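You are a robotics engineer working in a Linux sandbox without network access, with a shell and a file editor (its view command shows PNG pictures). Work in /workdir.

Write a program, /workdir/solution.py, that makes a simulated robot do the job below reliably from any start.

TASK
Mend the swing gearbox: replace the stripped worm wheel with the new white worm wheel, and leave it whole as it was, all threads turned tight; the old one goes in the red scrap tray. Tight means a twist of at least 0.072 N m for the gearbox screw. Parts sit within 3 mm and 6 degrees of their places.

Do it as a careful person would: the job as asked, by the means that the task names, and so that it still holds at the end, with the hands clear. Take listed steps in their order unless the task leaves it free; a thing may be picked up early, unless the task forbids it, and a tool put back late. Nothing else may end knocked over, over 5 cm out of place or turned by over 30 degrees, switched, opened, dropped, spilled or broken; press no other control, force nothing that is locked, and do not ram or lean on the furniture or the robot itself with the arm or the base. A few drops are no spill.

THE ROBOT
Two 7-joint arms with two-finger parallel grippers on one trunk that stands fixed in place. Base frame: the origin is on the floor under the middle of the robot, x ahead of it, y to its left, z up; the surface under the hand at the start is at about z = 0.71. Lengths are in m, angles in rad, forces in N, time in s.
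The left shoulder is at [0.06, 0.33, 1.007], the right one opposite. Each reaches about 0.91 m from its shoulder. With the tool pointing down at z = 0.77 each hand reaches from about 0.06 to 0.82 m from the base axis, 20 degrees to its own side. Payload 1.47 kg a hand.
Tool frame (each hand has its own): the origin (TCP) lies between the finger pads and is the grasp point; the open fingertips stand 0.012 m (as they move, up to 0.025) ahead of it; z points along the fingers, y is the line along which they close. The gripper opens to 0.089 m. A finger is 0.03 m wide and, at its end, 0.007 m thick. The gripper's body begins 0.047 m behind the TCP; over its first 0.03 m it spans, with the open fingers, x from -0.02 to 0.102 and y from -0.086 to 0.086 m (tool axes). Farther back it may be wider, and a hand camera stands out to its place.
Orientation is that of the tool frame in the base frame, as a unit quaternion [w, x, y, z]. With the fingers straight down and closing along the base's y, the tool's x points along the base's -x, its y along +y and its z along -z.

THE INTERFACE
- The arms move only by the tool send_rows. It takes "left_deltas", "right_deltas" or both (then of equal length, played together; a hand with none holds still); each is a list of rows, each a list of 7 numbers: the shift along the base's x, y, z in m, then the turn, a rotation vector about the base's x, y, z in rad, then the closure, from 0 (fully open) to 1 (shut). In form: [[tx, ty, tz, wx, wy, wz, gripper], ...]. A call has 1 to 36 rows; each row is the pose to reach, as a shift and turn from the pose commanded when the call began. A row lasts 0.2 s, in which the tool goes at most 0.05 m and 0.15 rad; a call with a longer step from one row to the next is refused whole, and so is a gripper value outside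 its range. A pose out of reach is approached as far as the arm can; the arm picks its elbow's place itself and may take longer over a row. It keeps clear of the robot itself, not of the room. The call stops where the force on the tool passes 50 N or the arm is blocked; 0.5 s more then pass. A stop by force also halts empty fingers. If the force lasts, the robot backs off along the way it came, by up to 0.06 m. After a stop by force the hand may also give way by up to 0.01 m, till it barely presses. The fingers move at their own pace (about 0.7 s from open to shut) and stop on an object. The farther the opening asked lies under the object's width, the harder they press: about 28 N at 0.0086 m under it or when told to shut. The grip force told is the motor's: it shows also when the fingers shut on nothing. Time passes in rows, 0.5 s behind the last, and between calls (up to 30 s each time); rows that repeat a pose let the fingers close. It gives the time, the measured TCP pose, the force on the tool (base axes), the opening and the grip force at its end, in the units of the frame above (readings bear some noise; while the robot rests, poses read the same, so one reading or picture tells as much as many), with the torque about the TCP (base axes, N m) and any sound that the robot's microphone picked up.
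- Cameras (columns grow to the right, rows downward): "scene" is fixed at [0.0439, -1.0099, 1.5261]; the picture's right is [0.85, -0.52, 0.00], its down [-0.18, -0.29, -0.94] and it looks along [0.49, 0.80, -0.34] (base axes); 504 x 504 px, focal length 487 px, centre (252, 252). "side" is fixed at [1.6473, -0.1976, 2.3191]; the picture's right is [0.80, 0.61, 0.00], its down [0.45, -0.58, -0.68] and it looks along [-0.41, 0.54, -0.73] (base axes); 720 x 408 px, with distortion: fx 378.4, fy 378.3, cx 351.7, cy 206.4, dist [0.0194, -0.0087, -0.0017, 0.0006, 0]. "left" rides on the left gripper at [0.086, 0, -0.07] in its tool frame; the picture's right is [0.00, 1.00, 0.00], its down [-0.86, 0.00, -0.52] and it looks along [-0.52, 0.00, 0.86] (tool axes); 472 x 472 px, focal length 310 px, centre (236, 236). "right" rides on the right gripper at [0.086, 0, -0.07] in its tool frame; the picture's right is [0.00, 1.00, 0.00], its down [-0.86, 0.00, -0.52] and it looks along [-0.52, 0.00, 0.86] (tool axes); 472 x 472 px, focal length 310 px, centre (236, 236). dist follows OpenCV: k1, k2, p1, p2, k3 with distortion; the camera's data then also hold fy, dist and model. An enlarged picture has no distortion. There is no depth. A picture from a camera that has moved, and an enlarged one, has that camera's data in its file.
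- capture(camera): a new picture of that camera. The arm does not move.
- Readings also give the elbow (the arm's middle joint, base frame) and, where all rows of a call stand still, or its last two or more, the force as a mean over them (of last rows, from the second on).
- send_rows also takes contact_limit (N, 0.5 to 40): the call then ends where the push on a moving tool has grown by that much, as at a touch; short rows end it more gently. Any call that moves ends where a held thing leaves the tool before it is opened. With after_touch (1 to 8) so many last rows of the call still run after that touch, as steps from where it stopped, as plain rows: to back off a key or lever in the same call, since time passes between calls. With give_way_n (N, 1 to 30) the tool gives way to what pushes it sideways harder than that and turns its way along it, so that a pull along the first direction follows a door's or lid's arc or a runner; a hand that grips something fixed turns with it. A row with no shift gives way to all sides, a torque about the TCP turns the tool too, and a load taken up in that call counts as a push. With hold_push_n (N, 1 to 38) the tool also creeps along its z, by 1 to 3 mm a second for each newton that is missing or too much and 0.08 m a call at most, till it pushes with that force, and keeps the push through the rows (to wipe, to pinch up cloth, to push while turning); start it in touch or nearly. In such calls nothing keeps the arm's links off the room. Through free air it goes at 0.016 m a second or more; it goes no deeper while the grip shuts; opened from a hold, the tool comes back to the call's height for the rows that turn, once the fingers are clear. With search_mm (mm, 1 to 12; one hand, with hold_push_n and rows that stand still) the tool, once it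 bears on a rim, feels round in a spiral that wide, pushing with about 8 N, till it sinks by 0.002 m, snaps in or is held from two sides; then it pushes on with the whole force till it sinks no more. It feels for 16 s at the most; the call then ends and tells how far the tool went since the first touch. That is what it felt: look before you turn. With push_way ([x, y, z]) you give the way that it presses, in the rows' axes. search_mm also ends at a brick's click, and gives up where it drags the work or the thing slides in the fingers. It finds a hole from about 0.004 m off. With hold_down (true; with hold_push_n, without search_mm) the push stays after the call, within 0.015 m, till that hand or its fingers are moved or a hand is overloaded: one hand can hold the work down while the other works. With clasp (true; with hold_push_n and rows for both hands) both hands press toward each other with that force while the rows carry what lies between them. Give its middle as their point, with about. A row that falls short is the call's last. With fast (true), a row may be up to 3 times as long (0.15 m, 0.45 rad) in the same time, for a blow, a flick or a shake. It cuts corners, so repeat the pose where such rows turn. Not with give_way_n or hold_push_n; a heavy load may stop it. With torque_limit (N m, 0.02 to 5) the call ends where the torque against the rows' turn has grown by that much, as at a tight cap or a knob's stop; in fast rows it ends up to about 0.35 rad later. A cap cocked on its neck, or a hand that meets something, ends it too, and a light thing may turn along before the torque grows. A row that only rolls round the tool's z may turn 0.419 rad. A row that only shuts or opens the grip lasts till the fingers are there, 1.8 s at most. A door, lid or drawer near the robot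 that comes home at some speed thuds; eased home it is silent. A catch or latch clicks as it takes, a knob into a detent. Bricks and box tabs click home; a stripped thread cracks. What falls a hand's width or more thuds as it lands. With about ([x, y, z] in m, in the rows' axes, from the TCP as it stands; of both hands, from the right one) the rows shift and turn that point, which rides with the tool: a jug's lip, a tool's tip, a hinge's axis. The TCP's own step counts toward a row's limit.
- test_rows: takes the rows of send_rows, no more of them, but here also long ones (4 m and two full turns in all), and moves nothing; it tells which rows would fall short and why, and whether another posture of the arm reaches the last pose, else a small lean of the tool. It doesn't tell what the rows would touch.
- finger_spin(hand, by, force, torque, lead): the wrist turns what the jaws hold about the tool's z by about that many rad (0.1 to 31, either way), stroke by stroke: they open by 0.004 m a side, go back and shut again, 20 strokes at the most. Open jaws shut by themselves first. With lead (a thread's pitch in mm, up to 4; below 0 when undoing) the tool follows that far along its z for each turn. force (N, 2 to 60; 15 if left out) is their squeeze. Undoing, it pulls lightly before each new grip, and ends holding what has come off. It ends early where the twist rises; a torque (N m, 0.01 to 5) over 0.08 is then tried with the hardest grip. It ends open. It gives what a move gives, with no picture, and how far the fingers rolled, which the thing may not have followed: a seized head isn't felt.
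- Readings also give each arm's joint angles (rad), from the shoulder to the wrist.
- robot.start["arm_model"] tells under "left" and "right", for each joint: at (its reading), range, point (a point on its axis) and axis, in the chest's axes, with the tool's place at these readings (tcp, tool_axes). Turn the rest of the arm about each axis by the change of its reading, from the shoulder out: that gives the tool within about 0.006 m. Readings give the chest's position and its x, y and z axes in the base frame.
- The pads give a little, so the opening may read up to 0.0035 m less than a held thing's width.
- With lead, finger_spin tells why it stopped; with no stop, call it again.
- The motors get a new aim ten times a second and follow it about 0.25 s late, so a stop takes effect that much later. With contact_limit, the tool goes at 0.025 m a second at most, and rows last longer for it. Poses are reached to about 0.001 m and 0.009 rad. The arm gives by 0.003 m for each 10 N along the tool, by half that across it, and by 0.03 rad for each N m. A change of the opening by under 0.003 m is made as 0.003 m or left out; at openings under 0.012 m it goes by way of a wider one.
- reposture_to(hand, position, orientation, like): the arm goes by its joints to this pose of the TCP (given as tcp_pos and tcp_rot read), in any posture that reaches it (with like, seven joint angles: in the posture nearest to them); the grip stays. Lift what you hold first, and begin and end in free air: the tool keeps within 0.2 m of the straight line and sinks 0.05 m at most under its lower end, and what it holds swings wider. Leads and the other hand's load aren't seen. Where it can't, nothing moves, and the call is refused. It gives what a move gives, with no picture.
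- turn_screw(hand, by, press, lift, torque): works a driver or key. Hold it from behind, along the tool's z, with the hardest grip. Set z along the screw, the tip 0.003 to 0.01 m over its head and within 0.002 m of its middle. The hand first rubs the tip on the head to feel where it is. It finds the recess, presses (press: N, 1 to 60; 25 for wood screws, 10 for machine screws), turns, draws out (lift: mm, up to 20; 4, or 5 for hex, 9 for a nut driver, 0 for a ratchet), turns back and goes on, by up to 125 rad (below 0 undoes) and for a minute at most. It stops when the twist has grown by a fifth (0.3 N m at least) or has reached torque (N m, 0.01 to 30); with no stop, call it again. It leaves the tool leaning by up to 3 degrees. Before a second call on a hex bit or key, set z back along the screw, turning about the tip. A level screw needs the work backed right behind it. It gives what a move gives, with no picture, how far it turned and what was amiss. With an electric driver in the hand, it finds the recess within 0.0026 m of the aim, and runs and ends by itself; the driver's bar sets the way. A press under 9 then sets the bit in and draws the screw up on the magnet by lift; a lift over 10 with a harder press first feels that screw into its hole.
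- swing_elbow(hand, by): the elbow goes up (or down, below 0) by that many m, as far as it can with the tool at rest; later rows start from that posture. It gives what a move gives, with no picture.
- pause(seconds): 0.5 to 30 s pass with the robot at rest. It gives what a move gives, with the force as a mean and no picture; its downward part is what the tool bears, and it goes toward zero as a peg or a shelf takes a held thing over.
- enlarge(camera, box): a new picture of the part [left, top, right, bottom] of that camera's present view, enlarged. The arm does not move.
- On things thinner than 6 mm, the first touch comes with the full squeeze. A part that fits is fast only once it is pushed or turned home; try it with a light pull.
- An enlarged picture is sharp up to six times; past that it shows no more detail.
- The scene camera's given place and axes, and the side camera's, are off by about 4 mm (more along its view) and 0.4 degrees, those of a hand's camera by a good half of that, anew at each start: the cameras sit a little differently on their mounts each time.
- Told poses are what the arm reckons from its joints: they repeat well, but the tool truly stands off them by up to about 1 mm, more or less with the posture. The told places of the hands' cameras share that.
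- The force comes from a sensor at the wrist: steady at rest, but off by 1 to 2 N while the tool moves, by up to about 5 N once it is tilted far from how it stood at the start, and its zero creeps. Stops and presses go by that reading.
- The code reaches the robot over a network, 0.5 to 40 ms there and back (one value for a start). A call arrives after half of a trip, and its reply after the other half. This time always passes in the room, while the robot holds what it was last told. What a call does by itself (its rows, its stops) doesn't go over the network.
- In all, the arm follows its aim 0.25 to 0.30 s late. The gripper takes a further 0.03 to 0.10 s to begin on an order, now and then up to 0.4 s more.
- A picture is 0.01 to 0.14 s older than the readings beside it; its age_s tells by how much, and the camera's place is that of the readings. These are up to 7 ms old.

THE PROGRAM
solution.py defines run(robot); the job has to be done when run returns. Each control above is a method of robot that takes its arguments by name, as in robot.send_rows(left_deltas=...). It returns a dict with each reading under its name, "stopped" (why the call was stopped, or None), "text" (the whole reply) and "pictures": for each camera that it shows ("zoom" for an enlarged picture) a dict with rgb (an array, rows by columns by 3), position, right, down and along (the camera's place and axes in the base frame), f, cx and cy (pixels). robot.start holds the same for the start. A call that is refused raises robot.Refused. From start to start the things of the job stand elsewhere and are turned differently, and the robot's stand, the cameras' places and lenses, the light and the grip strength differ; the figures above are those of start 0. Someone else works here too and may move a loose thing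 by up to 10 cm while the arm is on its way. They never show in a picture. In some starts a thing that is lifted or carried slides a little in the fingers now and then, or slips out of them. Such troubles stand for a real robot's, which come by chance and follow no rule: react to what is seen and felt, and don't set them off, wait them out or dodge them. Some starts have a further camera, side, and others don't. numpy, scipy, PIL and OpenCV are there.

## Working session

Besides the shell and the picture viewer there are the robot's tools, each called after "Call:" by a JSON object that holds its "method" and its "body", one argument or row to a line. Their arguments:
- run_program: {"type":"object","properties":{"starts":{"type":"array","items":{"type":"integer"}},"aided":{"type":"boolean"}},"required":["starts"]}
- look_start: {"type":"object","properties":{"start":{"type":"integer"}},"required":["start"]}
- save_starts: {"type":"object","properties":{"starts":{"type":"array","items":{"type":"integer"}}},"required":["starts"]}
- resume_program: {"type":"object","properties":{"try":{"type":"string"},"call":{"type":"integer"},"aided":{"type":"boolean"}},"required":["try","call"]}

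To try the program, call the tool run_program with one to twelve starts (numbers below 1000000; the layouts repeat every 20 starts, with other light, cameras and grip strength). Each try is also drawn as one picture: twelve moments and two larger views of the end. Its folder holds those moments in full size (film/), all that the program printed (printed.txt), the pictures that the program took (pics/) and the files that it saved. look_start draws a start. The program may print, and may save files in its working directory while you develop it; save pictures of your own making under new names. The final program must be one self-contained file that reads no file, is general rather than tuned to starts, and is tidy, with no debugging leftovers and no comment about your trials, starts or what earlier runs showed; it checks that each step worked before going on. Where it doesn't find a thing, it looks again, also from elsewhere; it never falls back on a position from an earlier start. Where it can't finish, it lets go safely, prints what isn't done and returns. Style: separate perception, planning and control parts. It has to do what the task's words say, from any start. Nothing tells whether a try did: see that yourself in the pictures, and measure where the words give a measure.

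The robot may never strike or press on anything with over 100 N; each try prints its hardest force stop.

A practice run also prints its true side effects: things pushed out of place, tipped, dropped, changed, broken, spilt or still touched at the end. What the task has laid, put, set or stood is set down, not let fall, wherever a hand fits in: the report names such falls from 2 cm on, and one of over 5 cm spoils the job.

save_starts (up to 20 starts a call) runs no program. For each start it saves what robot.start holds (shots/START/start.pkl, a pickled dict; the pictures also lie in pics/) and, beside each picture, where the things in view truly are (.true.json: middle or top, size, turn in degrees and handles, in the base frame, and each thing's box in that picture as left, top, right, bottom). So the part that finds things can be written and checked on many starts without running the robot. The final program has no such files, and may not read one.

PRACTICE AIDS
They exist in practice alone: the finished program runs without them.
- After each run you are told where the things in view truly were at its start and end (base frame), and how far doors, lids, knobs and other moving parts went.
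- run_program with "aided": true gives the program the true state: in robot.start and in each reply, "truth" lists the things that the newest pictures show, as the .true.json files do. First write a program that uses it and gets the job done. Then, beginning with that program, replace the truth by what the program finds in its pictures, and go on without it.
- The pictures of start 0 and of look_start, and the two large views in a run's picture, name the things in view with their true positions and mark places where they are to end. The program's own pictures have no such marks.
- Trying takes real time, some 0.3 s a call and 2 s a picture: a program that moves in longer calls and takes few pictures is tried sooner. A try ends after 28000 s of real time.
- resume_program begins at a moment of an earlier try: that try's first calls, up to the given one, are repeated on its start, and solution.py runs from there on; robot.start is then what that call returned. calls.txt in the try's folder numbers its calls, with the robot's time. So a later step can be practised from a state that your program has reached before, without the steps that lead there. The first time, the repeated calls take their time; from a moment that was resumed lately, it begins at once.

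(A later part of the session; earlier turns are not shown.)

```bash
cd /workdir && cat src/c_plan.py src/d_control.py
```

```text
# ---------------------------------------------------------------------------------------------
# Planning
# ---------------------------------------------------------------------------------------------

ROLL_RANGE = 2.45
HALF_STROKE = 2.25
STROKE_RISE = PITCH * HALF_STROKE / np.pi
HOVER = 0.08
CRUISE = TABLE + 0.2
LOOKOUT = TABLE + 0.32
RESTS = {"left": np.array([0.33, 0.45, 1.0]), "right": np.array([0.33, -0.42, 1.0])}
WORK_AREAS = {"left": np.array([0.55, 0.15]), "right": np.array([0.52, -0.17])}
HANDOVER = np.array([0.40, -0.08, 1.0])


def azimuth(side, xy):
    return bearing(np.asarray(xy)[:2] - SHOULDERS[side])


def stretch(side, xy):
    return np.linalg.norm(np.asarray(xy)[..., :2] - SHOULDERS[side], axis=-1)


def reach(z):
    """How far from its shoulder a hand that points down gets at a height."""
    return np.sqrt(0.715 ** 2 - (z - 0.746) ** 2)


def nearest_heading(side, xy, wish):
    """The heading nearest to a wish that the wrist can take at a place."""
    return azimuth(side, xy) + np.clip(wrap(wish - azimuth(side, xy)), -ROLL_RANGE, ROLL_RANGE)


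def within_reach(side, xy, z):
    """The place nearest to xy that the hand can take at a height."""
    distance = np.clip(stretch(side, xy), 0.28, reach(z) - 0.005)
    return at(SHOULDERS[side] + distance * unit(azimuth(side, xy)), z)


def lookouts(side, near):
    """High poses from which to search around a place, the most promising first."""
    ahead = azimuth(side, near)
    for shift, wish in (([0, 0], np.pi), ([0, 0], ahead + 1.3), ([0, 0], ahead - 1.3),
                        ([0, 0.15], np.pi), ([0, -0.15], np.pi), ([-0.12, 0], ahead)):
        place = within_reach(side, near + shift + 0.04 * unit(wish), LOOKOUT)
        yield place, nearest_heading(side, place, wish)


def surroundings(xy, distance):
    """A place, and then six places around it."""
    return [xy] + [xy + distance * unit(k * np.pi / 3) for k in range(6)]


def work_heading(gearbox):
    """A heading square to the cover's edges with the camera on the side away from the shoulder."""
    wish = azimuth("right", gearbox.centre) + 0.75
    return wish + wrap(4 * (gearbox.axis - wish)) / 4


def inspection_place(centre, heading):
    """Where the hand stands for its camera to look almost straight down on the gearbox."""
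    return within_reach("right", centre - 0.048 * unit(heading), CRUISE + 0.005)


def parking_spot(grid, clutter_map, gearbox, driver, taken, room, sides):
    """A bare spot of the bench in front of the work, near the gearbox and in reach of the sides.

    taken lists (place, room) for the spots given out before.
    """
    def motor_distance(places):
        offset = places - gearbox.centre
        along = np.clip(offset @ unit(gearbox.axis), 0, 0.11)
        return np.linalg.norm(offset - along[..., None] * unit(gearbox.axis), axis=-1)

    size = 2 * int((room + 0.025) / grid.step) + 1
    cost = grid.distances(gearbox.centre) + 2 * cv2.blur(np.float32(clutter_map), (size, size))
    ahead = grid.places[..., 0] - driver.butt[0]
    allowed = (ahead > -0.22) & (ahead < 0.04) & (grid.places[..., 0] > 0.22)
    allowed &= motor_distance(grid.places) > 0.135
    allowed &= motor_distance(grid.places + 0.1 * unit(work_heading(gearbox))) > 0.07
    for side in sides:
        forward, distance = grid.places[..., 0] - SHOULDERS[side][0], stretch(side, grid.places)
        allowed &= (distance > 0.3) & (distance < 0.66) & (forward > 0.62 * distance)
    for place, other_room in taken:
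        allowed &= grid.distances(place) > room + other_room + 0.035
    if not allowed.any():
        raise Unfinished("there is no room on the bench to put the parts down")
    return grid.places[allowed][np.argmin(cost[allowed])]


@dataclass
class HoldDown:
    """A way for the left hand to press on the cover from one side, with its fingers shut."""
    side: float
    heading: float
    lean: np.ndarray
    press: np.ndarray

    def backed_off(self, outward, upward):
        return self.press + at(outward * unit(self.side), upward)


def hold_downs(gearbox):
    """Ways to hold the gearbox down that pass by the motor's body, the handiest first."""
    for offset in np.radians([35, 50, 25, 70, 90, -55, -70, 110, -90]):
        side = gearbox.axis % (2 * np.pi) + offset
        lean = lean_towards(side, np.radians(60))
        for roll in (np.pi / 2, -np.pi / 2):
            heading = nearest_heading("left", gearbox.centre, side + roll)
            fingertip = at(gearbox.centre + 0.028 * unit(side), HOUSING_TOP + PLATE + 0.006)
            if abs(wrap(heading - side - roll)) < 0.2:
                yield HoldDown(side, heading, lean, fingertip - FINGERTIP * tool_axes(heading, lean)[:, 2])


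def driver_pose(tip_goal, tip, heading):
    """The place and the lean that bring the driver's tip (tool axes) to a goal, upright if in reach."""
    short = stretch("right", tip_goal) - (reach(tip_goal[2] + tip[2]) - 0.003)
    lean = lean_towards(azimuth("right", tip_goal) + np.pi, max(0, short) / 0.43)
    return tip_goal - tool_axes(heading, lean) @ tip, lean


def cradle_pose(driver):
    """The place and the heading at which the right hand grips the lying driver by its handle."""
    place = at(driver.butt + 0.022 * unit(driver.direction), DRIVER_AXIS + 0.013)
    return place, nearest_heading("right", place, driver.direction)


def board_spot(driver):
    """A bare place on the board, behind the driver's cradle."""
    aside = unit(driver.direction + np.pi / 2)
    return driver.butt + 0.1 * unit(driver.direction) + 0.035 * aside * np.sign(aside[0])


def crosswise_pose():
    """The place and the lean at which the right hand holds the driver upright by its side."""
    lean = np.array([np.pi / 2 - DRIVER_SLOPE, 0, 0])
    return HANDOVER + 0.068 * UP + turn(lean) @ (0.0125 * UP), lean


# ---------------------------------------------------------------------------------------------
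# Control
# ---------------------------------------------------------------------------------------------

class Arm:
    """One arm with its gripper and camera.

    The pose that it is meant to have is a place (aim), a heading, a lean and the fingers' gap.
    Rows count from the pose that the robot holds as commanded; origin is the reckoning of that.
    """

    def __init__(self, robot, side):
        self.robot, self.side = robot, side
        self.camera = Camera(robot.start["pictures"][side])
        self.read(robot.start)
        self.gap = min(self.opening + 0.0005, FULL_GAP)
        self.heading = self.unloaded = 0.0
        self.sync()

    def read(self, reply):
        self.reply = reply
        w, x, y, z = reply[self.side + "_tcp_rot"]
        self.place = np.array(reply[self.side + "_tcp_pos"])
        self.axes = Rotation.from_quat([x, y, z, w]).as_matrix()
        self.force = np.array(reply.get(self.side + "_mean force", reply[self.side + "_ft_force"]))
        self.twist = reply[self.side + "_torque"][2]
        self.opening = reply[self.side + "_opening"]
        self.roll = reply[self.side + "_joint angles"][6]

    def measured(self):
        """The place, heading and lean as read; the wrist's roll tells which way round it stands."""
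        pivot = np.cross(-UP, self.axes[:, 2])
        lean = pivot / max(length(pivot), 1e-9) * np.arctan2(length(pivot), -self.axes[2, 2])
        near = self.heading
        if length(lean) < 0.3:
            near = azimuth(self.side, self.place) + (self.roll if self.side == "left" else -self.roll)
        return self.place, near + wrap(bearing((turn(-lean) @ self.axes)[:, 0]) - near), lean

    def sync(self):
        self.aim, self.heading, self.lean = self.origin = self.measured()

    def pose(self, place=None, heading=None, lean=None, gap=None):
        """A pose that is like the present one wherever nothing else is given."""
        return (self.aim if place is None else np.array(place, float),
                self.heading if heading is None else heading,
                self.lean if lean is None else np.array(lean, float),
                self.gap if gap is None else gap)

    def interpolate(self, route, step):
        """Cut a route into poses that lie one row apart."""
        last, poses = self.origin, []
        for place, heading, lean, gap in route:
            shift, roll, tilt = length(place - last[0]), abs(heading - last[1]), length(lean - last[2])
            only_rolls = shift < 0.003 and tilt < 0.01 and length(lean) < 0.01
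            count = int(np.ceil(max(1, shift / step, (tilt + roll) / (0.41 if only_rolls else 0.14))))
            for k in range(1, count + 1):
                poses.append((*(a + (b - a) * k / count for a, b in zip(last, (place, heading, lean))), gap))
            last = (place, heading, lean)
        return poses

    def rows(self, poses):
        """Poses as the robot takes them, with each turn continuing the one before."""
        start, spin, rows = tool_axes(*self.origin[1:]), np.zeros(3), []
        for place, heading, lean, gap in poses:
            short = Rotation.from_matrix(tool_axes(heading, lean) @ start.T).as_rotvec()
            long = short * (1 - 2 * np.pi / max(length(short), 1e-9))
            spin = short if length(short - spin) < length(long - spin) else long
            closure = np.clip(1 - gap / FULL_GAP, 0, 1)
            rows.append([float(value) for value in (*(place - self.origin[0]), *spin, closure)])
        return {self.side + "_deltas": rows}

    def can_follow(self, route):
        return "short" not in self.robot.test_rows(**self.rows(route))["text"]

    def follow(self, route, step=0.04, steady=False, **options):
        """Go along a route; returns why the robot stopped early, if it did.

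        Unless steady is set, the hand's readings in free air correct the reckoning.
        """
        poses = self.interpolate(route, step)
        for first in range(0, len(poses), 36):
            batch = poses[first:first + 36]
            self.read(self.robot.send_rows(**self.rows(batch), **options))
            self.aim, self.heading, self.lean, self.gap = batch[-1]
            stopped = self.reply["stopped"]
            if stopped:
                self.sync()
                if "left the tool" in stopped:
                    raise Slipped(f"what the {self.side} hand held has slipped from it")
                if not options:
                    raise Unfinished(f"the {self.side} arm {stopped}")
                return stopped
            if "out of reach" in self.reply["text"]:
                self.sync()
                if length(self.aim - batch[-1][0]) > 0.004:
                    raise Unfinished(f"the {self.side} arm does not reach {batch[-1][0].round(3)}")
            else:
                loaded = steady or length(self.force) > 3.5
                trust = 0 if loaded else 0.3 if length(self.place - self.aim) < 0.002 else 1
                self.origin = tuple(a + trust * (b - a) for a, b in zip(batch[-1], self.measured()))
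        return None

    def move(self, place=None, heading=None, lean=None, gap=None, dwell=0, step=0.04, **options):
        return self.follow([self.pose(place, heading, lean, gap)] * (1 + dwell), step, **options)

    def rise(self, z, step=0.04):
        self.move(at(self.aim, max(z, self.aim[2])), step=step)

    def stay(self, count, **options):
        """Send rows that stand still."""
        self.read(self.robot.send_rows(**self.rows([(*self.origin, self.gap)] * count), **options))
        if self.reply["stopped"] or options:
            self.sync()

    def grip(self, gap):
        self.gap = gap
        self.stay(3)

    def touch(self, goal, force):
        """Go straight toward a goal, the last centimetre slowly, till the hand is pushed back.

        Tells whether it was.
        """
        start, heading, lean, _ = self.pose()
        distance = length(goal - start)
        way = (goal - start) / distance
        route = [self.pose(goal - short * way) for short in 0.0015 * np.arange(7, -1, -1) if short < distance]
        stopped = self.follow(route, contact_limit=force)
        if stopped and "on the row's line" in stopped:
            self.origin = (start + way * ((self.place - start) @ way), heading, lean)
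            self.aim, self.heading, self.lean = self.origin
        return bool(stopped)

    def draw_up(self, distance, force, step):
        """Pull upward step by step; tells whether the hand rose that far before it took that force."""
        start = self.place[2]
        for _ in range(30):
            self.move(self.aim + step * UP, steady=True)
            if self.place[2] > start + distance or self.pull > force:
                break
        return self.place[2] > start + distance

    @property
    def pull(self):
        """How hard the hand is drawn down, as against its last stop in free air."""
        return self.unloaded - self.force[2]

    def travel(self, place, heading, height=CRUISE, gap=None):
        """Go up to a height, across, and down to a pose with the fingers pointing down."""
        upright = np.zeros(3)
        start, over = at(self.aim, max(height, self.aim[2])), at(place, max(height, place[2]))
        route = [self.pose(start, lean=upright)]
        meanwhile = 0.14 * length(over - start) / 0.04
        partway = heading - np.clip(heading - self.heading, -meanwhile, meanwhile)
        if abs(partway - self.heading) > 0.3:
            route.append(self.pose(start, partway, upright, gap))
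        route += [self.pose(over, heading, upright, gap), self.pose(place, heading, upright, gap)]
        self.follow(route)
        self.unloaded = self.force[2]

    def rest(self):
        """Go out of the way and take up the plain posture, with the wrist in the middle of its range."""
        place = RESTS[self.side]
        heading = azimuth(self.side, place)
        self.rise(CRUISE)
        self.move(place, np.clip(self.heading, heading - 1.5, heading + 1.5), np.zeros(3))
        x, y, z, w = Rotation.from_matrix(tool_axes(heading)).as_quat()
        plain = [-heading if self.side == "left" else heading, 0, 0, 2, 0, 1.3, 0]
        self.read(self.robot.reposture_to(hand=self.side, position=place.tolist(),
                                          orientation=[w, x, y, z], like=plain))
        self.sync()

    def holds(self, width):
        return self.gap == 0 and abs(self.opening - width) < 0.0025

    def turn_screw(self, **options):
        self.read(self.robot.turn_screw(hand=self.side, **options))
        self.sync()
        return self.reply["stopped"] or ""

    def look(self, point=None, radius=None):
        """A view from the hand's camera, enlarged around a point if one is given."""
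        if point is None:
            return self.camera.view(self.robot.capture(camera=self.side)["pictures"][self.side])
        box = self.camera.box_around((point - self.place) @ self.axes, radius)
        return self.camera.view(self.robot.enlarge(camera=self.side, box=box)["pictures"]["zoom"])
```

```bash
cd /workdir && sed -n 1,400p src/e_job.py
```

```text
# ---------------------------------------------------------------------------------------------
# Keeping track of the things on the bench
# ---------------------------------------------------------------------------------------------

@dataclass
class Standing:
    """A loose part: its top, the heading to grip it with, and whether its height is made sure of."""
    top: np.ndarray
    heading: float
    gauged: bool = False


class Scout:
    """Takes the hands' cameras round the bench and keeps what they have shown.

    A part that is not among the loose ones sits on the spindle; lifts tells how far each screw
    stands over its seat.
    """

    def __init__(self, left, right):
        self.left, self.right = left, right
        self.gearbox = self.driver = self.bench = None
        self.lifts = [0.0, 0.0, 0.0]
        self.loose = {}
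        self.spots = {}
        self.blocked = []

    def search(self, arm, name, near, recognise):
        """Look around a place from one lookout after the other till recognise(view) finds a thing."""
        for place, heading in lookouts(arm.side, near[:2]):
            arm.travel(place, heading)
            found = recognise(arm.look())
            if found is not None:
                return found
        raise Missing(f"the {name} is not to be seen")

    def search_gearbox(self, near):
        def recognise(view):
            for top, _ in find_part(view, KNOB, at(near, KNOB.seat + KNOB.height), 0.3, count=4):
                close = self.right.look(at(top, HEAD_TOP), 0.075)
                top, score = find_part(close, KNOB, top, 0.008)[0]
                pattern = find_pattern(close, HEAD_RIMS, at(top, HEAD_TOP), 0.006)
                if score > 0.6 and pattern.count >= 2:
                    return pattern
            return None

        return self.search(self.right, "gearbox", near, recognise)

    def search_part(self, arm, part, near):
        others = [standing.top for other, standing in self.loose.items() if other is not part]

        def recognise(view):
            seen = [find_part(arm.look(top, 0.04), part, top, 0.008)[0]
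                    for top, _ in find_part(view, part, near, 0.22, count=3)
                    if all(length(top[:2] - other[:2]) > 0.02 for other in others)]
            top, score = max(seen, key=lambda sighting: sighting[1], default=(None, 0))
            return top if score > 0.8 else None

        return self.search(arm, part.name, near, recognise)

    def search_driver(self, near):
        return self.search(self.right, "screwdriver", near, lambda view: find_driver(view, near, 0.3))

    def search_tray(self, near):
        return self.search(self.left, "tray", near, lambda view: find_tray(view, near, 0.3))

    def survey(self):
        """Find what the job needs, calibrate the right camera, and choose where to put parts down."""
        arm = self.right
        self.gearbox = self.search_gearbox(WORK_AREAS["right"])
        self.driver = self.search_driver(WORK_AREAS["right"])
        on_board = at(board_spot(self.driver), BOARD_TOP + NEW_WHEEL.height)
        self.loose[NEW_WHEEL] = Standing(self.search_part(arm, NEW_WHEEL, on_board), np.pi)

        front = np.array([self.driver.butt[0] - 0.1, self.gearbox.centre[1]])
        place = within_reach("right", front - [0.04, 0], LOOKOUT)
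        arm.travel(place, nearest_heading("right", place, np.pi), gap=0)
        grid = Grid(front, 0.3, 0.003)
        self.bench = grid, clutter(arm.look(), grid)

        ahead = azimuth("right", self.gearbox.centre)
        if not arm.camera.calibrate([self.inspect(ahead + side) for side in (1.4, -1.4)]):
            raise Unfinished("two views of the gearbox do not agree")
        self.inspect()
        for part in (OLD_WHEEL, COVER, COLLAR, KNOB):
            self.choose_spot(part)
        self.spots[NEW_WHEEL] = self.spots[OLD_WHEEL]

    def choose_spot(self, part):
        def room(thing):
            return 0.055 if thing is COVER else 0.02

        taken = [(spot, room(other)) for other, spot in self.spots.items() if other is not part]
        taken += [(spot, 0.04) for spot in self.blocked]
        sides = ("left", "right") if part is OLD_WHEEL else ("right",)
        self.spots[part] = parking_spot(*self.bench, self.gearbox, self.driver, taken, room(part), sides)

    def sight_gearbox(self, near, within, heading):
        """Look straight down on a place for the gearbox's screws or, if it is open, for their holes."""
        arm = self.right
        rims, z, lifts = (HOLE_RIMS, HOUSING_TOP, (0, 0, 0)) if COVER in self.loose else (HEAD_RIMS, HEAD_TOP, self.lifts)
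        arm.travel(inspection_place(near, heading), heading)
        view = arm.look(at(near, z), within + 0.05)
        return view, find_pattern(view, rims, at(near, z), within, self.gearbox.axis, lifts)

    def inspect(self, heading=None):
        """Take the gearbox's place anew, looking round for it if it is gone; returns view and pattern."""
        heading = work_heading(self.gearbox) if heading is None else heading
        view, seen = self.sight_gearbox(self.gearbox.centre, 0.012, heading)
        for guess in surroundings(self.gearbox.centre, 0.08) if seen.count < 2 else ():
            seen = self.sight_gearbox(guess, 0.05, heading)[1]
            if seen.count == 3:
                view, seen = self.sight_gearbox(seen.centre, 0.012, heading)
                break
        if seen.count < 2:
            raise Unfinished("the gearbox is not to be seen")
        self.gearbox = seen
        return view, seen

    def hover(self, arm, part, top, aside=0.0):
        """Look at a part from above its top or from beside that; returns view, top and score."""
        heading = nearest_heading(arm.side, top, self.loose[part].heading)
        across = unit(heading + np.pi / 2)
        place = at(top[:2] - aside * across * np.sign(across @ unit(azimuth(arm.side, top))), top[2] + HOVER)
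        arm.travel(place, heading, CRUISE if length(top[:2] - arm.aim[:2]) > 0.07 else 0, part.open_gap)
        view = arm.look(top, 0.035)
        return (view, *find_part(view, part, top, 0.018)[0])

    def locate(self, arm, part):
        """Take the place of a loose part anew, and leave the hand hovering over it."""
        known = self.loose[part]
        for _ in range(5):
            view, top, score = self.hover(arm, part, known.top)
            if score > 0.8 and known.gauged and length(top - known.top) < 0.009:
                known.top = top
                return known
            if score > 0.8:
                side_view, side_top, score = self.hover(arm, part, top, aside=0.06)
                top = crossing([(view, top), (side_view, side_top)])
            known.gauged = score > 0.8 and -0.005 < top[2] - part.height - TABLE < 0.03
            known.top = top if known.gauged else self.search_part(arm, part, known.top)
        raise Missing(f"the {part.name} is not to be seen from close by")

    def locate_driver(self):
        """Take the lying driver's place anew, and leave the right hand hovering over its handle."""
        for _ in range(4):
            known = self.driver
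            place, heading = cradle_pose(known)
            self.right.travel(place + 0.13 * UP, heading, gap=0.052)
            seen = find_driver(self.right.look(), known.butt, 0.15)
            self.driver = seen or self.search_driver(known.butt)
            if seen and length(seen.butt - known.butt) < 0.01:
                return seen
        raise Missing("the screwdriver is not to be seen from close by")


# ---------------------------------------------------------------------------------------------
# Handling the parts
# ---------------------------------------------------------------------------------------------

class Fitter:
    """Takes parts off the spindle, stands them on the bench, and puts them on the spindle.

    fits tells for each part the hand's heading, from the gearbox's axis, with which it goes on.
    """

    def __init__(self, scout):
        self.scout, self.left, self.right = scout, scout.left, scout.right
        self.fits = {}
        self.carried = None

    def grasp(self, arm, part, top, heading):
        """From above a part, go down around it and grip it."""
        grasp = top + (FINGERTIP - part.depth) * UP
        arm.move(top + (FINGERTIP + 0.012) * UP, heading, np.zeros(3), part.open_gap)
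        if arm.touch(grasp, 4) and arm.place[2] > grasp[2] + 0.003:
            raise Unfinished(f"the fingers met something beside the {part.name}")
        arm.grip(0)
        if not arm.holds(part.width):
            arm.grip(part.open_gap)
            raise Missing(f"the fingers did not find the {part.name}")

    def grasp_on_spindle(self, part, heading):
        arm, gearbox = self.right, self.scout.gearbox
        top = at(gearbox.centre, part.seat + part.height)
        arm.travel(at(top, SPINDLE_TOP + FINGERTIP + 0.035), heading, gap=part.open_gap)
        self.grasp(arm, part, top, heading)
        self.fits[part] = arm.measured()[1] - gearbox.axis

    def check_hold(self, part):
        """Make sure that a part is in the right hand and has not slid in it."""
        arm = self.right
        top = arm.place + (FINGERTIP - part.depth) * arm.axes[:, 2]
        seen, score = find_part(arm.look(top, 0.025), part, top, 0.008, by_colour=False)[0]
        if not arm.holds(part.width):
            raise Slipped(f"the {part.name} is not in the hand")
        if score > 0.7 and length(seen - top) > 0.0025:
            raise Unfinished(f"the {part.name} has slid in the fingers")

    def pull_knob(self):
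        """Pull the knob loose with the right hand while the left one holds the gearbox down."""
        left, right = self.left, self.right
        for hold in hold_downs(self.scout.gearbox):
            route = [left.pose(hold.backed_off(*distances), hold.heading, hold.lean, 0)
                     for distances in ((0.1, 0.17), (0.03, 0.03), (0, 0.01))]
            halfway = left.pose((left.aim + route[0][0]) / 2, (left.heading + hold.heading) / 2, hold.lean / 2, 0)
            if left.can_follow([halfway, *route, left.pose(hold.backed_off(0, -0.008), hold.heading, hold.lean)]):
                break
        else:
            raise Unfinished("the left hand cannot get to the gearbox to hold it down")
        self.grasp_on_spindle(KNOB, nearest_heading("right", hold.press, hold.side + np.pi))
        try:
            left.follow(route)
            if not left.touch(hold.backed_off(0, -0.01), 5):
                raise Unfinished("the left hand does not bear on the gearbox")
            left.stay(7, hold_push_n=24, push_way=[0, 0, -1], hold_down=True)
            seated = right.aim
            if not right.draw_up(0.005, 36, 0.002):
                right.move(seated)
                raise Unfinished("the knob does not come off")
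        except Unfinished:
            right.grip(KNOB.open_gap)
            raise
        finally:
            left.follow(route[::-1])
            left.rest()

    def lift_off(self, part):
        """Draw the part in the right hand up off the spindle; one that is held back is left on it."""
        arm, start = self.right, self.right.aim
        if arm.touch(start + 0.012 * UP, 15) or arm.pull > 2.5:
            arm.move(start, step=0.002)
            arm.grip(part.open_gap)
            raise Unfinished(f"the {part.name} does not come off")
        arm.rise(part.clear, step=0.012)
        if not arm.holds(part.width):
            raise Slipped(f"the {part.name} has slipped from the hand")
        self.scout.loose[part] = Standing(at(arm.aim, TABLE + part.height), arm.heading)
        self.carried = arm, part

    def take_off(self, part):
        self.scout.inspect()
        if part is KNOB:
            self.pull_knob()
        else:
            self.grasp_on_spindle(part, work_heading(self.scout.gearbox))
        self.lift_off(part)

    def pick_up(self, arm, part):
        standing = self.scout.locate(arm, part)
        if part is COVER:
            self.check_cover(standing)
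        self.grasp(arm, part, standing.top, nearest_heading(arm.side, standing.top, standing.heading))
        if part in self.fits:
            self.fits[part] += wrap(arm.measured()[1] - standing.heading)
        self.carried = arm, part
        arm.rise(arm.aim[2] + 0.025, step=0.01)

    def check_cover(self, standing):
        """See by its screws whether the cover has been turned where it stands."""
        heads = standing.top + (SCREW_LENGTH - COVER.height) * UP
        seen = find_pattern(self.right.look(heads, 0.06), HEAD_RIMS, heads, 0.004)
        turned = wrap(seen.axis + self.fits[COVER] - standing.heading)
        if seen.count == 3 and abs(turned) > 0.04:
            standing.heading += turned

    def fetch(self, arm, part):
        """Get a part into the hand; if it is not where it was thought, it is next sought elsewhere."""
        scout = self.scout
        if part in scout.loose:
            self.pick_up(arm, part)
            return
        try:
            self.take_off(part)
        except Missing:
            scout.loose[part] = Standing(at(scout.gearbox.centre, TABLE + part.height), arm.heading)
            raise

    def set_down(self, xy, floor):
        """Stand the carried part on the bench or in the tray, and see that it stands there."""
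        arm, part = self.carried
        z = floor + part.hang
        arm.travel(at(xy, z + 0.045), nearest_heading(arm.side, xy, arm.heading), part.clear)
        if arm.touch(at(xy, z - 0.005), 3) and arm.place[2] > z + 0.012:
            self.scout.blocked.append(xy)
            self.scout.choose_spot(part)
            raise Unfinished(f"something is in the way of the {part.name}")
        standing = self.scout.loose[part] = Standing(at(xy, floor + part.height), arm.measured()[1])
        arm.grip(part.open_gap)
        self.carried = None
        arm.rise(standing.top[2] + HOVER)
        top, score = find_part(arm.look(standing.top, 0.035), part, standing.top, 0.014)[0]
        if score < 0.8:
            raise Unfinished(f"the {part.name} does not stand where it was put")
        standing.top, standing.gauged = top, True

    def park(self):
        """Stand the carried part, if there is one, on its spot of the bench."""
        if self.carried:
            arm, part = self.carried
            if arm.holds(part.width):
                self.set_down(self.scout.spots[part], TABLE)
            else:
                self.scout.loose[part] = Standing(at(arm.aim, TABLE + part.height), arm.heading)
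                self.carried = None

    def slide_down(self, part, push):
        """Lower the part in the right hand along the spindle; tells whether it got to its seat.

        The hand gives way to the side where the part rubs, and feels round where it is blocked.
        """
        arm, seated = self.right, part.seat + part.hang
        centre = arm.aim[:2]
        arm.touch(arm.aim - 0.01 * UP, 6)
        for _ in range(8):
            before = arm.place[2]
            borne = arm.touch(at(arm.aim, seated - 0.004), 6)
            if arm.place[2] < seated + 0.002:
                return borne
            if arm.place[2] > max(before - 0.0005, seated + 0.005):
                arm.stay(11, hold_push_n=push, search_mm=3)
            else:
                arm.move(arm.aim + at(0.0002 * arm.force, 0), steady=True)
            if length(arm.aim[:2] - centre) > 0.004:
                break
        return False

    def put_on(self, part, push=10):
        """Bring the carried part to its seat on the spindle; the hand still holds it afterwards."""
        arm, scout = self.right, self.scout
        gearbox = scout.inspect()[1]
        heading = nearest_heading("right", gearbox.centre, gearbox.axis + self.fits[part]) if part in self.fits else None
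        arm.move(at(gearbox.centre, part.clear), heading)
        self.check_hold(part)
        arm.move(at(gearbox.centre, SPINDLE_TOP + 0.004 + part.hang))
        del scout.loose[part]
        self.carried = None
        if not self.slide_down(part, push):
            self.lift_off(part)
            raise Unfinished(f"the {part.name} does not go down to its seat")

    def release(self, part):
        self.right.grip(part.open_gap)
        self.right.rise(CRUISE)

    def remove(self, part):
        self.fetch(self.right, part)
        self.park()

    def mount(self, part):
        self.fetch(self.right, part)
        self.put_on(part)
        self.release(part)

    def mount_cover(self):
        """Put the cover on so that each of its screws stands upright in its hole."""
        arm, scout = self.right, self.scout
        if COVER in scout.loose:
            self.mount(COVER)
        scout.lifts = [THREAD] * 3
        for _ in range(3):
            gearbox = scout.gearbox
            if scout.sight_gearbox(gearbox.centre, 0.004, work_heading(gearbox))[1].upright.all():
                return
            self.grasp_on_spindle(COVER, work_heading(gearbox))
            seated, heading = arm.aim, arm.heading
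            raised = seated + (THREAD - 0.0005) * UP
            arm.follow([arm.pose(raised, heading + twist) for twist in (0, 0.02, 0.02, -0.02, -0.02, 0, 0)], 0.0015)
            arm.touch(seated - 0.003 * UP, 4)
            self.release(COVER)

    def mount_knob(self):
        """Press the knob home, and try it with a light pull."""
        arm = self.right
        self.fetch(arm, KNOB)
        self.put_on(KNOB, push=36)
        for _ in range(3):
            seated = arm.aim
            fast = not arm.draw_up(0.003, 2.5, 0.0007)
            arm.move(seated, steady=True)
            if fast:
                self.release(KNOB)
                return
            arm.stay(11, hold_push_n=38)
        self.release(KNOB)
        raise Unfinished("the knob does not snap home")

    def scrap(self, part):
        """Bring a loose part to the tray with the left hand."""
        self.right.rest()
        tray = self.scout.search_tray(WORK_AREAS["left"])
        self.scout.loose[part].heading = np.pi
        self.pick_up(self.left, part)
        self.set_down(self.scout.search_tray(tray), TRAY_FLOOR)
        if length(self.scout.search_tray(tray) - self.scout.loose[part].top[:2]) > 0.035:
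            raise Unfinished(f"the {part.name} is not in the tray")
        self.left.rest()
```

```bash
cd /workdir && sed -n 400,730p src/e_job.py; cat src/z_dev.py; cat tools/dev.sh; cat tmp/t3.py
```

```text
# ---------------------------------------------------------------------------------------------
# Working the screws
# ---------------------------------------------------------------------------------------------

SCREW_GAP = 0.019
TIGHT_TWIST = 0.18


class Screwdriver:
    """Brings the driver into the right hand, works it, and lays it back in its cradle.

    The right hand can pick it up only by the side, but has to work it from behind: the left hand
    holds it by its neck while the right one changes between the two grips.
    """

    def __init__(self, scout):
        self.scout, self.left, self.right = scout, scout.left, scout.right
        self.cradle = None
        self.from_behind = False

    def ready_left(self):
        if length(self.left.lean) < 1:
            self.left.travel(HANDOVER + [0, 0.26, 0.02], np.pi / 2, gap=0.06)
            self.left.move(HANDOVER + [0, 0.16, 0], lean=[-np.pi / 2, 0, 0])

    def pick_up(self):
        right = self.right
        self.ready_left()
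        driver = self.scout.locate_driver()
        self.cradle = self.cradle or driver
        grasp, heading = cradle_pose(driver)
        right.move(grasp + 0.04 * UP, heading)
        right.touch(grasp, 4)
        right.grip(0)
        if not right.holds(HANDLE_WIDTH):
            right.grip(0.052)
            raise Missing("the fingers did not find the screwdriver")
        self.from_behind = False
        right.rise(grasp[2] + 0.04, step=0.01)

    def hand_to_left(self):
        left, right = self.left, self.right
        self.ready_left()
        if self.from_behind:
            right.travel(HANDOVER + 0.06 * UP, -np.pi / 2, SPINDLE_TOP + 0.012 + DRIVER_REACH)
        else:
            place, lean = crosswise_pose()
            right.travel(HANDOVER + [0.02, -0.19, -0.05], -np.pi / 2)
            right.follow([right.pose(place - [0, 0.05, 0], lean=lean), right.pose(place, lean=lean)])
        left.look()
        left.move(HANDOVER + [0, 0.06, 0])
        left.touch(HANDOVER + [0, 0.008, 0], 4)
        left.grip(0)
        if not left.holds(NECK_WIDTH):
            self.withdraw_left()
            raise Missing("the left hand has missed the screwdriver")
        right.grip(0.055)

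    def withdraw_left(self):
        self.left.grip(0.06)
        self.left.move(HANDOVER + [0, 0.24, 0])

    def take_from_left(self, from_behind):
        right = self.right
        place, lean = (HANDOVER + 0.06 * UP, np.zeros(3)) if from_behind else crosswise_pose()
        right.move(place, lean=lean, dwell=2)
        right.grip(0)
        if not right.holds(HANDLE_WIDTH):
            right.grip(0.055)
            raise Missing("the right hand has missed the screwdriver")
        self.from_behind = from_behind
        self.withdraw_left()
        self.left.look()

    def lay_down(self):
        right = self.right
        if length(right.lean) > 1:
            right.follow([right.pose(right.aim - [0, 0.05, 0]),
                          right.pose(HANDOVER + [0.02, -0.19, -0.05], lean=np.zeros(3))])
        grasp, heading = cradle_pose(self.cradle)
        right.travel(grasp + 0.035 * UP, heading)
        right.look()
        right.touch(grasp - 0.005 * UP, 3)
        right.grip(0.052)
        right.rise(CRUISE)
        self.scout.driver = self.cradle

    def fetch(self):
        if not self.left.holds(NECK_WIDTH) and not self.right.holds(HANDLE_WIDTH):
            self.pick_up()
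        if self.right.holds(HANDLE_WIDTH) and not self.from_behind:
            self.hand_to_left()
        if not self.right.holds(HANDLE_WIDTH):
            self.take_from_left(from_behind=True)

    def put_down(self):
        """Lay the driver in its cradle if a hand holds it."""
        if self.right.holds(HANDLE_WIDTH) and self.from_behind:
            self.hand_to_left()
        if self.left.holds(NECK_WIDTH):
            self.take_from_left(from_behind=False)
        if self.right.holds(HANDLE_WIDTH):
            self.lay_down()

    def put_back(self):
        """Lay the driver in its cradle, and see that it lies there."""
        for _ in range(2):
            self.put_down()
            seen = self.scout.locate_driver()
            if length(seen.butt - self.cradle.butt) < 0.02 and abs(wrap(seen.direction - self.cradle.direction)) < 0.2:
                self.left.rest()
                return
            self.pick_up()
        raise Unfinished("the screwdriver does not lie in its cradle")

    def measure_tip(self, heading):
        """The driver's tip in the tool's axes: its length by touch, the rest by sight."""
        arm, board = self.right, board_spot(self.cradle)
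        arm.travel(at(board, BOARD_TOP + DRIVER_REACH + 0.03), heading, SPINDLE_TOP + 0.012 + DRIVER_REACH)
        if not arm.touch(at(board, BOARD_TOP + DRIVER_REACH - 0.006), 2) and not arm.touch(arm.aim - 0.01 * UP, 2):
            raise Unfinished("the screwdriver's tip is not to be felt")
        ahead = arm.place[2] - BOARD_TOP + 0.0005
        for aside in (0.02, -0.02):
            arm.move(at(board + aside * unit(heading), BOARD_TOP + ahead + 0.06), dwell=1)
            near = arm.place + ahead * arm.axes[:, 2]
            view = arm.look(near, 0.02)
            pixel = find_tip(view, near)
            if pixel is not None:
                eye, ray = (view.eye - arm.place) @ arm.axes, view.ray(pixel) @ arm.axes
                return eye + ray * (ahead - eye[2]) / ray[2]
        raise Unfinished("the screwdriver's tip is not to be seen")

    def aim_at(self, screw):
        """Bring the driver's tip just over a screw's head; returns the tip in the tool's axes."""
        arm = self.right
        head = at(self.scout.gearbox.holes[screw], HEAD_TOP + self.scout.lifts[screw])
        heading = azimuth("right", head) + 1.4
        tip = self.measure_tip(heading)

        def bring_tip(goal, dwell=0):
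            place, lean = driver_pose(goal, tip, heading)
            arm.move(place, heading, lean, dwell=dwell)

        bring_tip(at(arm.place + arm.axes @ tip, SPINDLE_TOP + 0.012))
        bring_tip(at(head, SPINDLE_TOP + 0.012))
        bring_tip(head + 0.03 * UP, dwell=1)
        head, score = find_head(arm.look(head, 0.02), head, 0.006)
        if score < 0.6:
            raise Unfinished("a screw's head is not to be seen")
        for _ in range(5):
            bring_tip(head + 0.006 * UP)
            if length((arm.place + arm.axes @ tip - head)[:2]) < 0.0008:
                break
        arm.look(head, 0.02)
        return tip

    def loosen(self, screw):
        self.aim_at(screw)
        self.right.turn_screw(by=-4, press=10, lift=4)
        self.right.rise(self.right.aim[2] + 0.02, step=0.01)

    def tighten(self, screw):
        """Drive a screw home and turn on till the wrist feels it tight; tells whether it did."""
        arm, tight = self.right, False
        tip = self.aim_at(screw)
        if "twist" in arm.turn_screw(by=60, press=10, lift=4, torque=0.12):
            slack = arm.twist
            arm.stay(5, hold_push_n=10)
            while arm.roll < 2.85 and arm.twist - slack < TIGHT_TWIST:
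                arm.move(heading=arm.heading - 0.1, dwell=1, steady=True)
            tight = arm.twist - slack >= TIGHT_TWIST and (arm.place + arm.axes @ tip)[2] < HEAD_TOP
            self.scout.lifts[screw] = 0.0
            arm.move(heading=arm.heading + 0.05, steady=True)
        arm.rise(arm.aim[2] + 0.02, step=0.01)
        return tight


class Screws:
    """The cover's three screws: the fingers spin them, the driver makes them tight."""

    def __init__(self, scout, driver):
        self.scout, self.right, self.driver = scout, scout.right, driver
        self.slack = [0, 1, 2]

    def spin(self, screw, way, strokes):
        """Turn a screw by its head, up (way 1) or down (-1), and feel how high it then stands."""
        arm = self.right
        xy = self.scout.inspect()[1].holes[screw]
        first, last = (azimuth("right", xy) + end * way * HALF_STROKE for end in (-1, 1))
        over = at(xy, HEAD_TOP + FINGERTIP + 0.014)
        arm.travel(over, first, SPINDLE_TOP + FINGERTIP + 0.015, SCREW_GAP)
        arm.touch(at(xy, HOUSING_TOP + PLATE + FINGERTIP - 0.003), 3)
        plate = arm.place[2]
        if abs(plate - FINGERTIP - PLATE - HOUSING_TOP) > 0.0025:
            raise Unfinished("the fingers do not get down around a screw's head")
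        low = at(xy, plate + 0.0006)
        start, end = (low, low + STROKE_RISE * UP)[::way]
        arm.move(start, steady=True)
        try:
            for _ in range(strokes):
                arm.follow([arm.pose(gap=SCREW_GAP), arm.pose(start, first, gap=SCREW_GAP),
                            arm.pose(start, first, gap=0), arm.pose(end, last, gap=0)], steady=True)
        except Slipped:
            pass
        finally:
            arm.grip(SCREW_GAP)
        arm.move(over)
        arm.grip(0)
        arm.touch(at(xy, plate + self.scout.lifts[screw] * (way > 0)), 2)
        self.scout.lifts[screw] = float(np.clip(arm.place[2] - plate - 0.003, 0, THREAD))
        arm.move(over)

    def undo(self):
        """Turn each screw out of its thread; the driver starts those that the fingers cannot."""
        lifts = self.scout.lifts
        for screw in range(3):
            for _ in range(4):
                before = lifts[screw]
                self.spin(screw, 1, max(3, int((THREAD - before) / STROKE_RISE) + 2))
                if lifts[screw] > THREAD - 0.0008:
                    break
                if lifts[screw] < before + 0.0005:
                    self.driver.fetch()
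                    self.driver.loosen(screw)
                    self.driver.put_back()
            else:
                raise Unfinished("a screw does not come loose")

    def run_down(self):
        """Start each screw in its thread and spin it most of the way home."""
        lifts = self.scout.lifts
        for screw in range(3):
            for _ in range(4):
                if lifts[screw] > THREAD / 2:
                    self.spin(screw, -1, int(lifts[screw] / STROKE_RISE) - 1)
            if lifts[screw] > THREAD / 2:
                raise Unfinished("a screw does not take its thread")

    def tighten(self):
        self.right.rest()
        self.scout.inspect()
        self.driver.fetch()
        while self.slack:
            if not any(self.driver.tighten(self.slack[0]) for _ in range(3)):
                raise Unfinished("a screw could not be turned tight")
            del self.slack[0]


# ---------------------------------------------------------------------------------------------
# The job
# ---------------------------------------------------------------------------------------------

ATTEMPTS = 4


class Job:
    """The steps of the repair in their order; each can be begun again after the hands let go."""

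    def __init__(self, robot):
        self.troubles = (Unfinished, robot.Refused)
        self.left, self.right = Arm(robot, "left"), Arm(robot, "right")
        self.scout = Scout(self.left, self.right)
        self.fitter = Fitter(self.scout)
        self.driver = Screwdriver(self.scout)
        self.screws = Screws(self.scout, self.driver)

    def steps(self):
        fitter = self.fitter
        return [
            ("find the gearbox, the new wheel and the screwdriver", self.survey),
            ("pull off the knob", lambda: fitter.remove(KNOB)),
            ("unscrew the cover and lift it off", self.open_cover),
            ("take out the collar", lambda: fitter.remove(COLLAR)),
            ("take out the stripped wheel", lambda: fitter.remove(OLD_WHEEL)),
            ("put the stripped wheel in the tray", lambda: fitter.scrap(OLD_WHEEL)),
            ("stand the new wheel level on the bench", lambda: fitter.remove(NEW_WHEEL)),
            ("put in the new wheel", lambda: fitter.mount(NEW_WHEEL)),
            ("put in the collar", lambda: fitter.mount(COLLAR)),
            ("put on the cover", fitter.mount_cover),
            ("run the screws down", self.screws.run_down),
            ("turn the screws tight", self.screws.tighten),
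            ("put the screwdriver back", self.driver.put_back),
            ("press on the knob", fitter.mount_knob),
        ]

    def survey(self):
        self.left.rest()
        self.right.rest()
        self.scout.survey()

    def open_cover(self):
        if COVER not in self.scout.loose:
            self.screws.undo()
        self.fitter.remove(COVER)

    def tried(self, action):
        """Do an action; tells whether it worked, and prints why if it did not."""
        try:
            action()
        except self.troubles as trouble:
            print(f"Trouble: {trouble}.")
            return False
        return True

    def let_go(self):
        """Put down whatever the hands hold, and bring them clear of the work."""
        for arm in (self.left, self.right):
            arm.stay(3)
        for action in (self.fitter.park, self.driver.put_down, self.left.rest, self.right.rest):
            any(self.tried(action) for _ in range(2))

    def attempt(self, step):
        for _ in range(ATTEMPTS):
            if self.tried(step):
                return True
            self.let_go()
        return False

    def run(self, steps):
        for done, (_, step) in enumerate(steps):
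            if not self.attempt(step):
                print("Not done: " + "; ".join(name for name, _ in steps[done:]) + ".")
                return
        self.tried(self.right.rest)
        print("The gearbox is mended.")


def run(robot):
    job = Job(robot)
    job.run(job.steps())


# ------------------------------- development tail -------------------------------
import pickle, traceback, sys, time
RESUME=None      # (run folder, step index)
STOP_AFTER=None  # last step index to do
np.set_printoptions(precision=4, suppress=True, linewidth=200)
def _stack(depth):
    f=sys._getframe(depth); names=[]; part=None
    while f:
        n=f.f_code.co_name
        if f.f_code.co_filename==_stack.__code__.co_filename and n not in('run','call','follow','move','look','<lambda>','<listcomp>','<genexpr>','_run','wrapped','tried','attempt','d_tried','d_attempt'): names.append(n)
        if part is None and isinstance(f.f_locals.get('part'),Part): part=f.f_locals['part'].name
        f=f.f_back
    return '>'.join(names[::-1])+(f'[{part}]' if part else '')
class Logged:
    SKIP=('time_s','left_','right_','chest','right joints','left joints','head pan')
    def __init__(s,robot):
        s.r=robot; s.start=robot.start; s.Refused=robot.Refused; s.f=open('log.txt','w'); s.n=0; s.known={}; s.where=''; s.truth=None; s.job=None; s.screws=None
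    def note(s,*a): print('##',*a,file=s.f,flush=True)
    def watch(s,truth):
        for t in truth or []:
            if 'centre' in t and 'yaw' in t and t['name']!='gearbox screw':
                o=s.known.get(t['name'])
                if o is None or np.linalg.norm(np.array(o['centre'])-t['centre'])>0.0025 or abs(o.get('tilt',0)-t.get('tilt',0))>1 or abs(o['yaw']-t['yaw'])>2:
                    s.note('truth',t['name'],t['centre'],t.get('yaw'),t.get('tilt')); s.known[t['name']]=t
        sc=sorted((t['centre'],t['tilt']) for t in truth or [] if t['name']=='gearbox screw')
        if len(sc)==3 and sc!=s.screws: s.note('truth screws',*[f"{c} {t}" for c,t in sc]); s.screws=sc
    def __getattr__(s,name):
        fn=getattr(s.r,name)
        def call(**kw):
            w=_stack(1)
            if w!=s.where: print('>>',w,file=s.f); s.where=w
            try: d=fn(**kw)
            except s.Refused as e: s.n+=1; print(s.n,'REFUSED',name,e,file=s.f,flush=True); raise
            s.n+=1
            side='left' if ('left_deltas' in kw or kw.get('hand')=='left' or kw.get('camera')=='left') else 'right'
            ex=' | '.join(l for l in d.get('text','').split('\n') if not l.startswith(s.SKIP) and not l.startswith('stops so far')).replace("the force on the tool changed by as much as was asked; the commanded pose now lies on the row's line, as far along as the tool got",'touch')
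            opts={k:(len(v) if k.endswith('deltas') else v) for k,v in kw.items() if k not in('hand','camera','position','orientation','like')}
            if side+'_tcp_pos' in d:
                q=d[side+'_tcp_rot']; h=bearing(Rotation.from_quat([*q[1:],q[0]]).as_matrix()[:,0]); J=d[side+'_joint angles']
                print(s.n,f"{d['time_s']:.0f}",name[:5],side[0],*d[side+'_tcp_pos'],f'h{h:.3f}','F',*d[side+'_ft_force'],'Tz',d[side+'_torque'][2],'o',d[side+'_opening'],'J',round(J[0],1),round(J[4],1),round(J[6],2),' '.join(f"{k.replace('left_deltas','n').replace('right_deltas','n')}={v}" for k,v in opts.items()),ex[:400],file=s.f,flush=True)
            else: print(s.n,name,side[0],ex[:300] if name=='test_rows' else '',file=s.f,flush=True)
            if name in('capture','enlarge'):
                arm=getattr(s.job,side); s.truth=d.get('truth')
                for p in d['pictures'].values():
                    q={k:v for k,v in p.items() if k!='rgb'}
                    q.update(truth=d.get('truth'),label=w,side=side,tcp=arm.place,axes=arm.axes,opening=arm.opening,gains=arm.camera.gains,mount=arm.camera.mount)
                    pickle.dump(q,open(f'p{s.n:03d}.pkl','wb')); cv2.imwrite(f'p{s.n:03d}.png',p['rgb'][:,:,::-1])
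                s.watch(d.get('truth'))
            return d
        return call
def _names(robot):
    n={k:v for k,v in globals().items() if isinstance(v,Part) or (isinstance(v,type) and v.__module__==Job.__module__)}
    n.update(robot=robot,Refused=robot.Refused); return n
def _save(job,robot,path):
    ids={id(v):k for k,v in _names(robot).items()}
    class P(pickle.Pickler):
        def persistent_id(s,o): return ids.get(id(o))
    for a in (job.left,job.right): a.reply={k:v for k,v in a.reply.items() if k not in('pictures',)}
    P(open(path,'wb')).dump((robot.n,job))
def _load(robot,path):
    names=_names(robot)
    class U(pickle.Unpickler):
        def persistent_load(s,k): return names[k]
    return U(open(path,'rb')).load()
def experiment(job,robot): return False
def run(robot):
    robot=Logged(robot); robot.watch(robot.start.get('truth')); G=globals()
    def spy(owner,name,extra=None):
        fn=owner[name] if isinstance(owner,dict) else getattr(owner,name)
        def wrapped(*a,**k):
            r=fn(*a,**k); robot.note(name,str(extra(a,r) if extra else r).replace('array','').replace('np.float64','').replace('\n','').replace('  ',' ')[:260]); return r
        if isinstance(owner,dict): owner[name]=wrapped
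        else: setattr(owner,name,wrapped)
    for n in ('find_part','find_head','find_tray','find_driver','find_tip','crossing','parking_spot'): spy(G,n)
    spy(G,'find_pattern',lambda a,r: f"{r.centre} {r.axis:.4f} sc {r.scores.round(2)} off {(1000*np.linalg.norm(r.places-r.holes,axis=1)).round(1)}")
    spy(Screws,'spin',lambda a,r: (a[1:],np.round(1000*np.array(a[0].scout.lifts),1)))
    spy(Screwdriver,'measure_tip'); spy(Screwdriver,'tighten'); spy(Camera,'calibrate',lambda a,r:(r,a[0].mount)); spy(Fitter,'slide_down')
    def d_tried(self,action):
        try: action()
        except self.troubles as trouble:
            robot.note('TROUBLE',trouble); print(f'call {robot.n} {robot.where}: {trouble}')
            for arm in (self.right,self.left): arm.look()
            return False
        return True
    Job.tried=d_tried
    first=0
    if RESUME:
        first=RESUME[1]; robot.n,job=_load(robot,f'/workdir/runs/{RESUME[0]}/state{first}.pkl')
    else: job=Job(robot)
    robot.job=job
    attempt=Job.attempt; count=[first]
    def d_attempt(self,step):
        robot.note('STEP',count[0],'after call',robot.n); _save(self,robot,f'state{count[0]}.pkl'); count[0]+=1
        return attempt(self,step)
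    Job.attempt=d_attempt
    try:
        if not experiment(job,robot): job.run(job.steps()[first:None if STOP_AFTER is None else STOP_AFTER+1])
    except Exception as e: robot.note('CRASH',traceback.format_exc()); print('CRASH',repr(e),robot.n,robot.where)
    print('calls',robot.n,'cpu %.0f'%time.process_time())
#!/bin/sh
# dev.sh run step [stop] [experiment file]: build solution.py for a resume
cd /workdir; ./build.sh >/dev/null
{ echo "RESUME=('$1',$2)"; [ -n "$3" ] && echo "STOP_AFTER=$3"; [ -n "$4" ] && cat $4; } >> solution.py
python -m pyflakes solution.py | grep -v redefinition; grep "STEP $2 " runs/$1/log.txt
exec(open('/workdir/tools/use.py').read())
def edge(view,middle,direction,half=0.003):
    along,across=np.meshgrid(np.arange(-0.02,0.0201,0.0005),np.arange(-half,half,0.0001))
    angles=direction+np.arange(-0.12,0.12,0.002); S=[];P=[]
    for a in angles:
        pts=middle+along[...,None]*at(unit(a),0)+across[...,None]*at(unit(a+np.pi/2),0)
        prof=cv2.remap(view.image,np.float32(view.pixel(pts)),None,cv2.INTER_LINEAR).mean(axis=(1,2))
        d=np.diff(prof); S.append(np.sum(d**2)); P.append(across[np.argmax(abs(d)),0])
    k=np.argmax(S); return angles[k],S[k]/np.median(S),P[k]*1000
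for n in (227,232,235,237,239):
    q=load('024_start106',n); v=V(q); h=bearing(q['axes'][:,0])
    for name,z in (('bottom',q['tcp'][2]-COVER.hang),('top',q['tcp'][2]-COVER.hang+PLATE)):
        a,s,p=edge(v,at(q['tcp'][:2]+0.0375*unit(h),z),h-np.pi/2)
        print(n,name,'axis %.4f rel %.4f sharp %.1f at %.1f'%(a+np.pi/2,a+np.pi/2-h,s,p))
q=load('024_start106',230); v=V(q)
print(edge(v,at(np.array([0.5016,-0.1075])+0.0375*unit(1.5523),HOUSING_TOP),1.5523-np.pi/2)[0]+np.pi/2,edge(v,at(np.array([0.5016,-0.1075])+0.0375*unit(1.5523),HOUSING_TOP),1.5523-np.pi/2))
m=start(0)['arm_model']['right']; print([j['range'] for j in m['joints']] if 'joints' in m else m)
```

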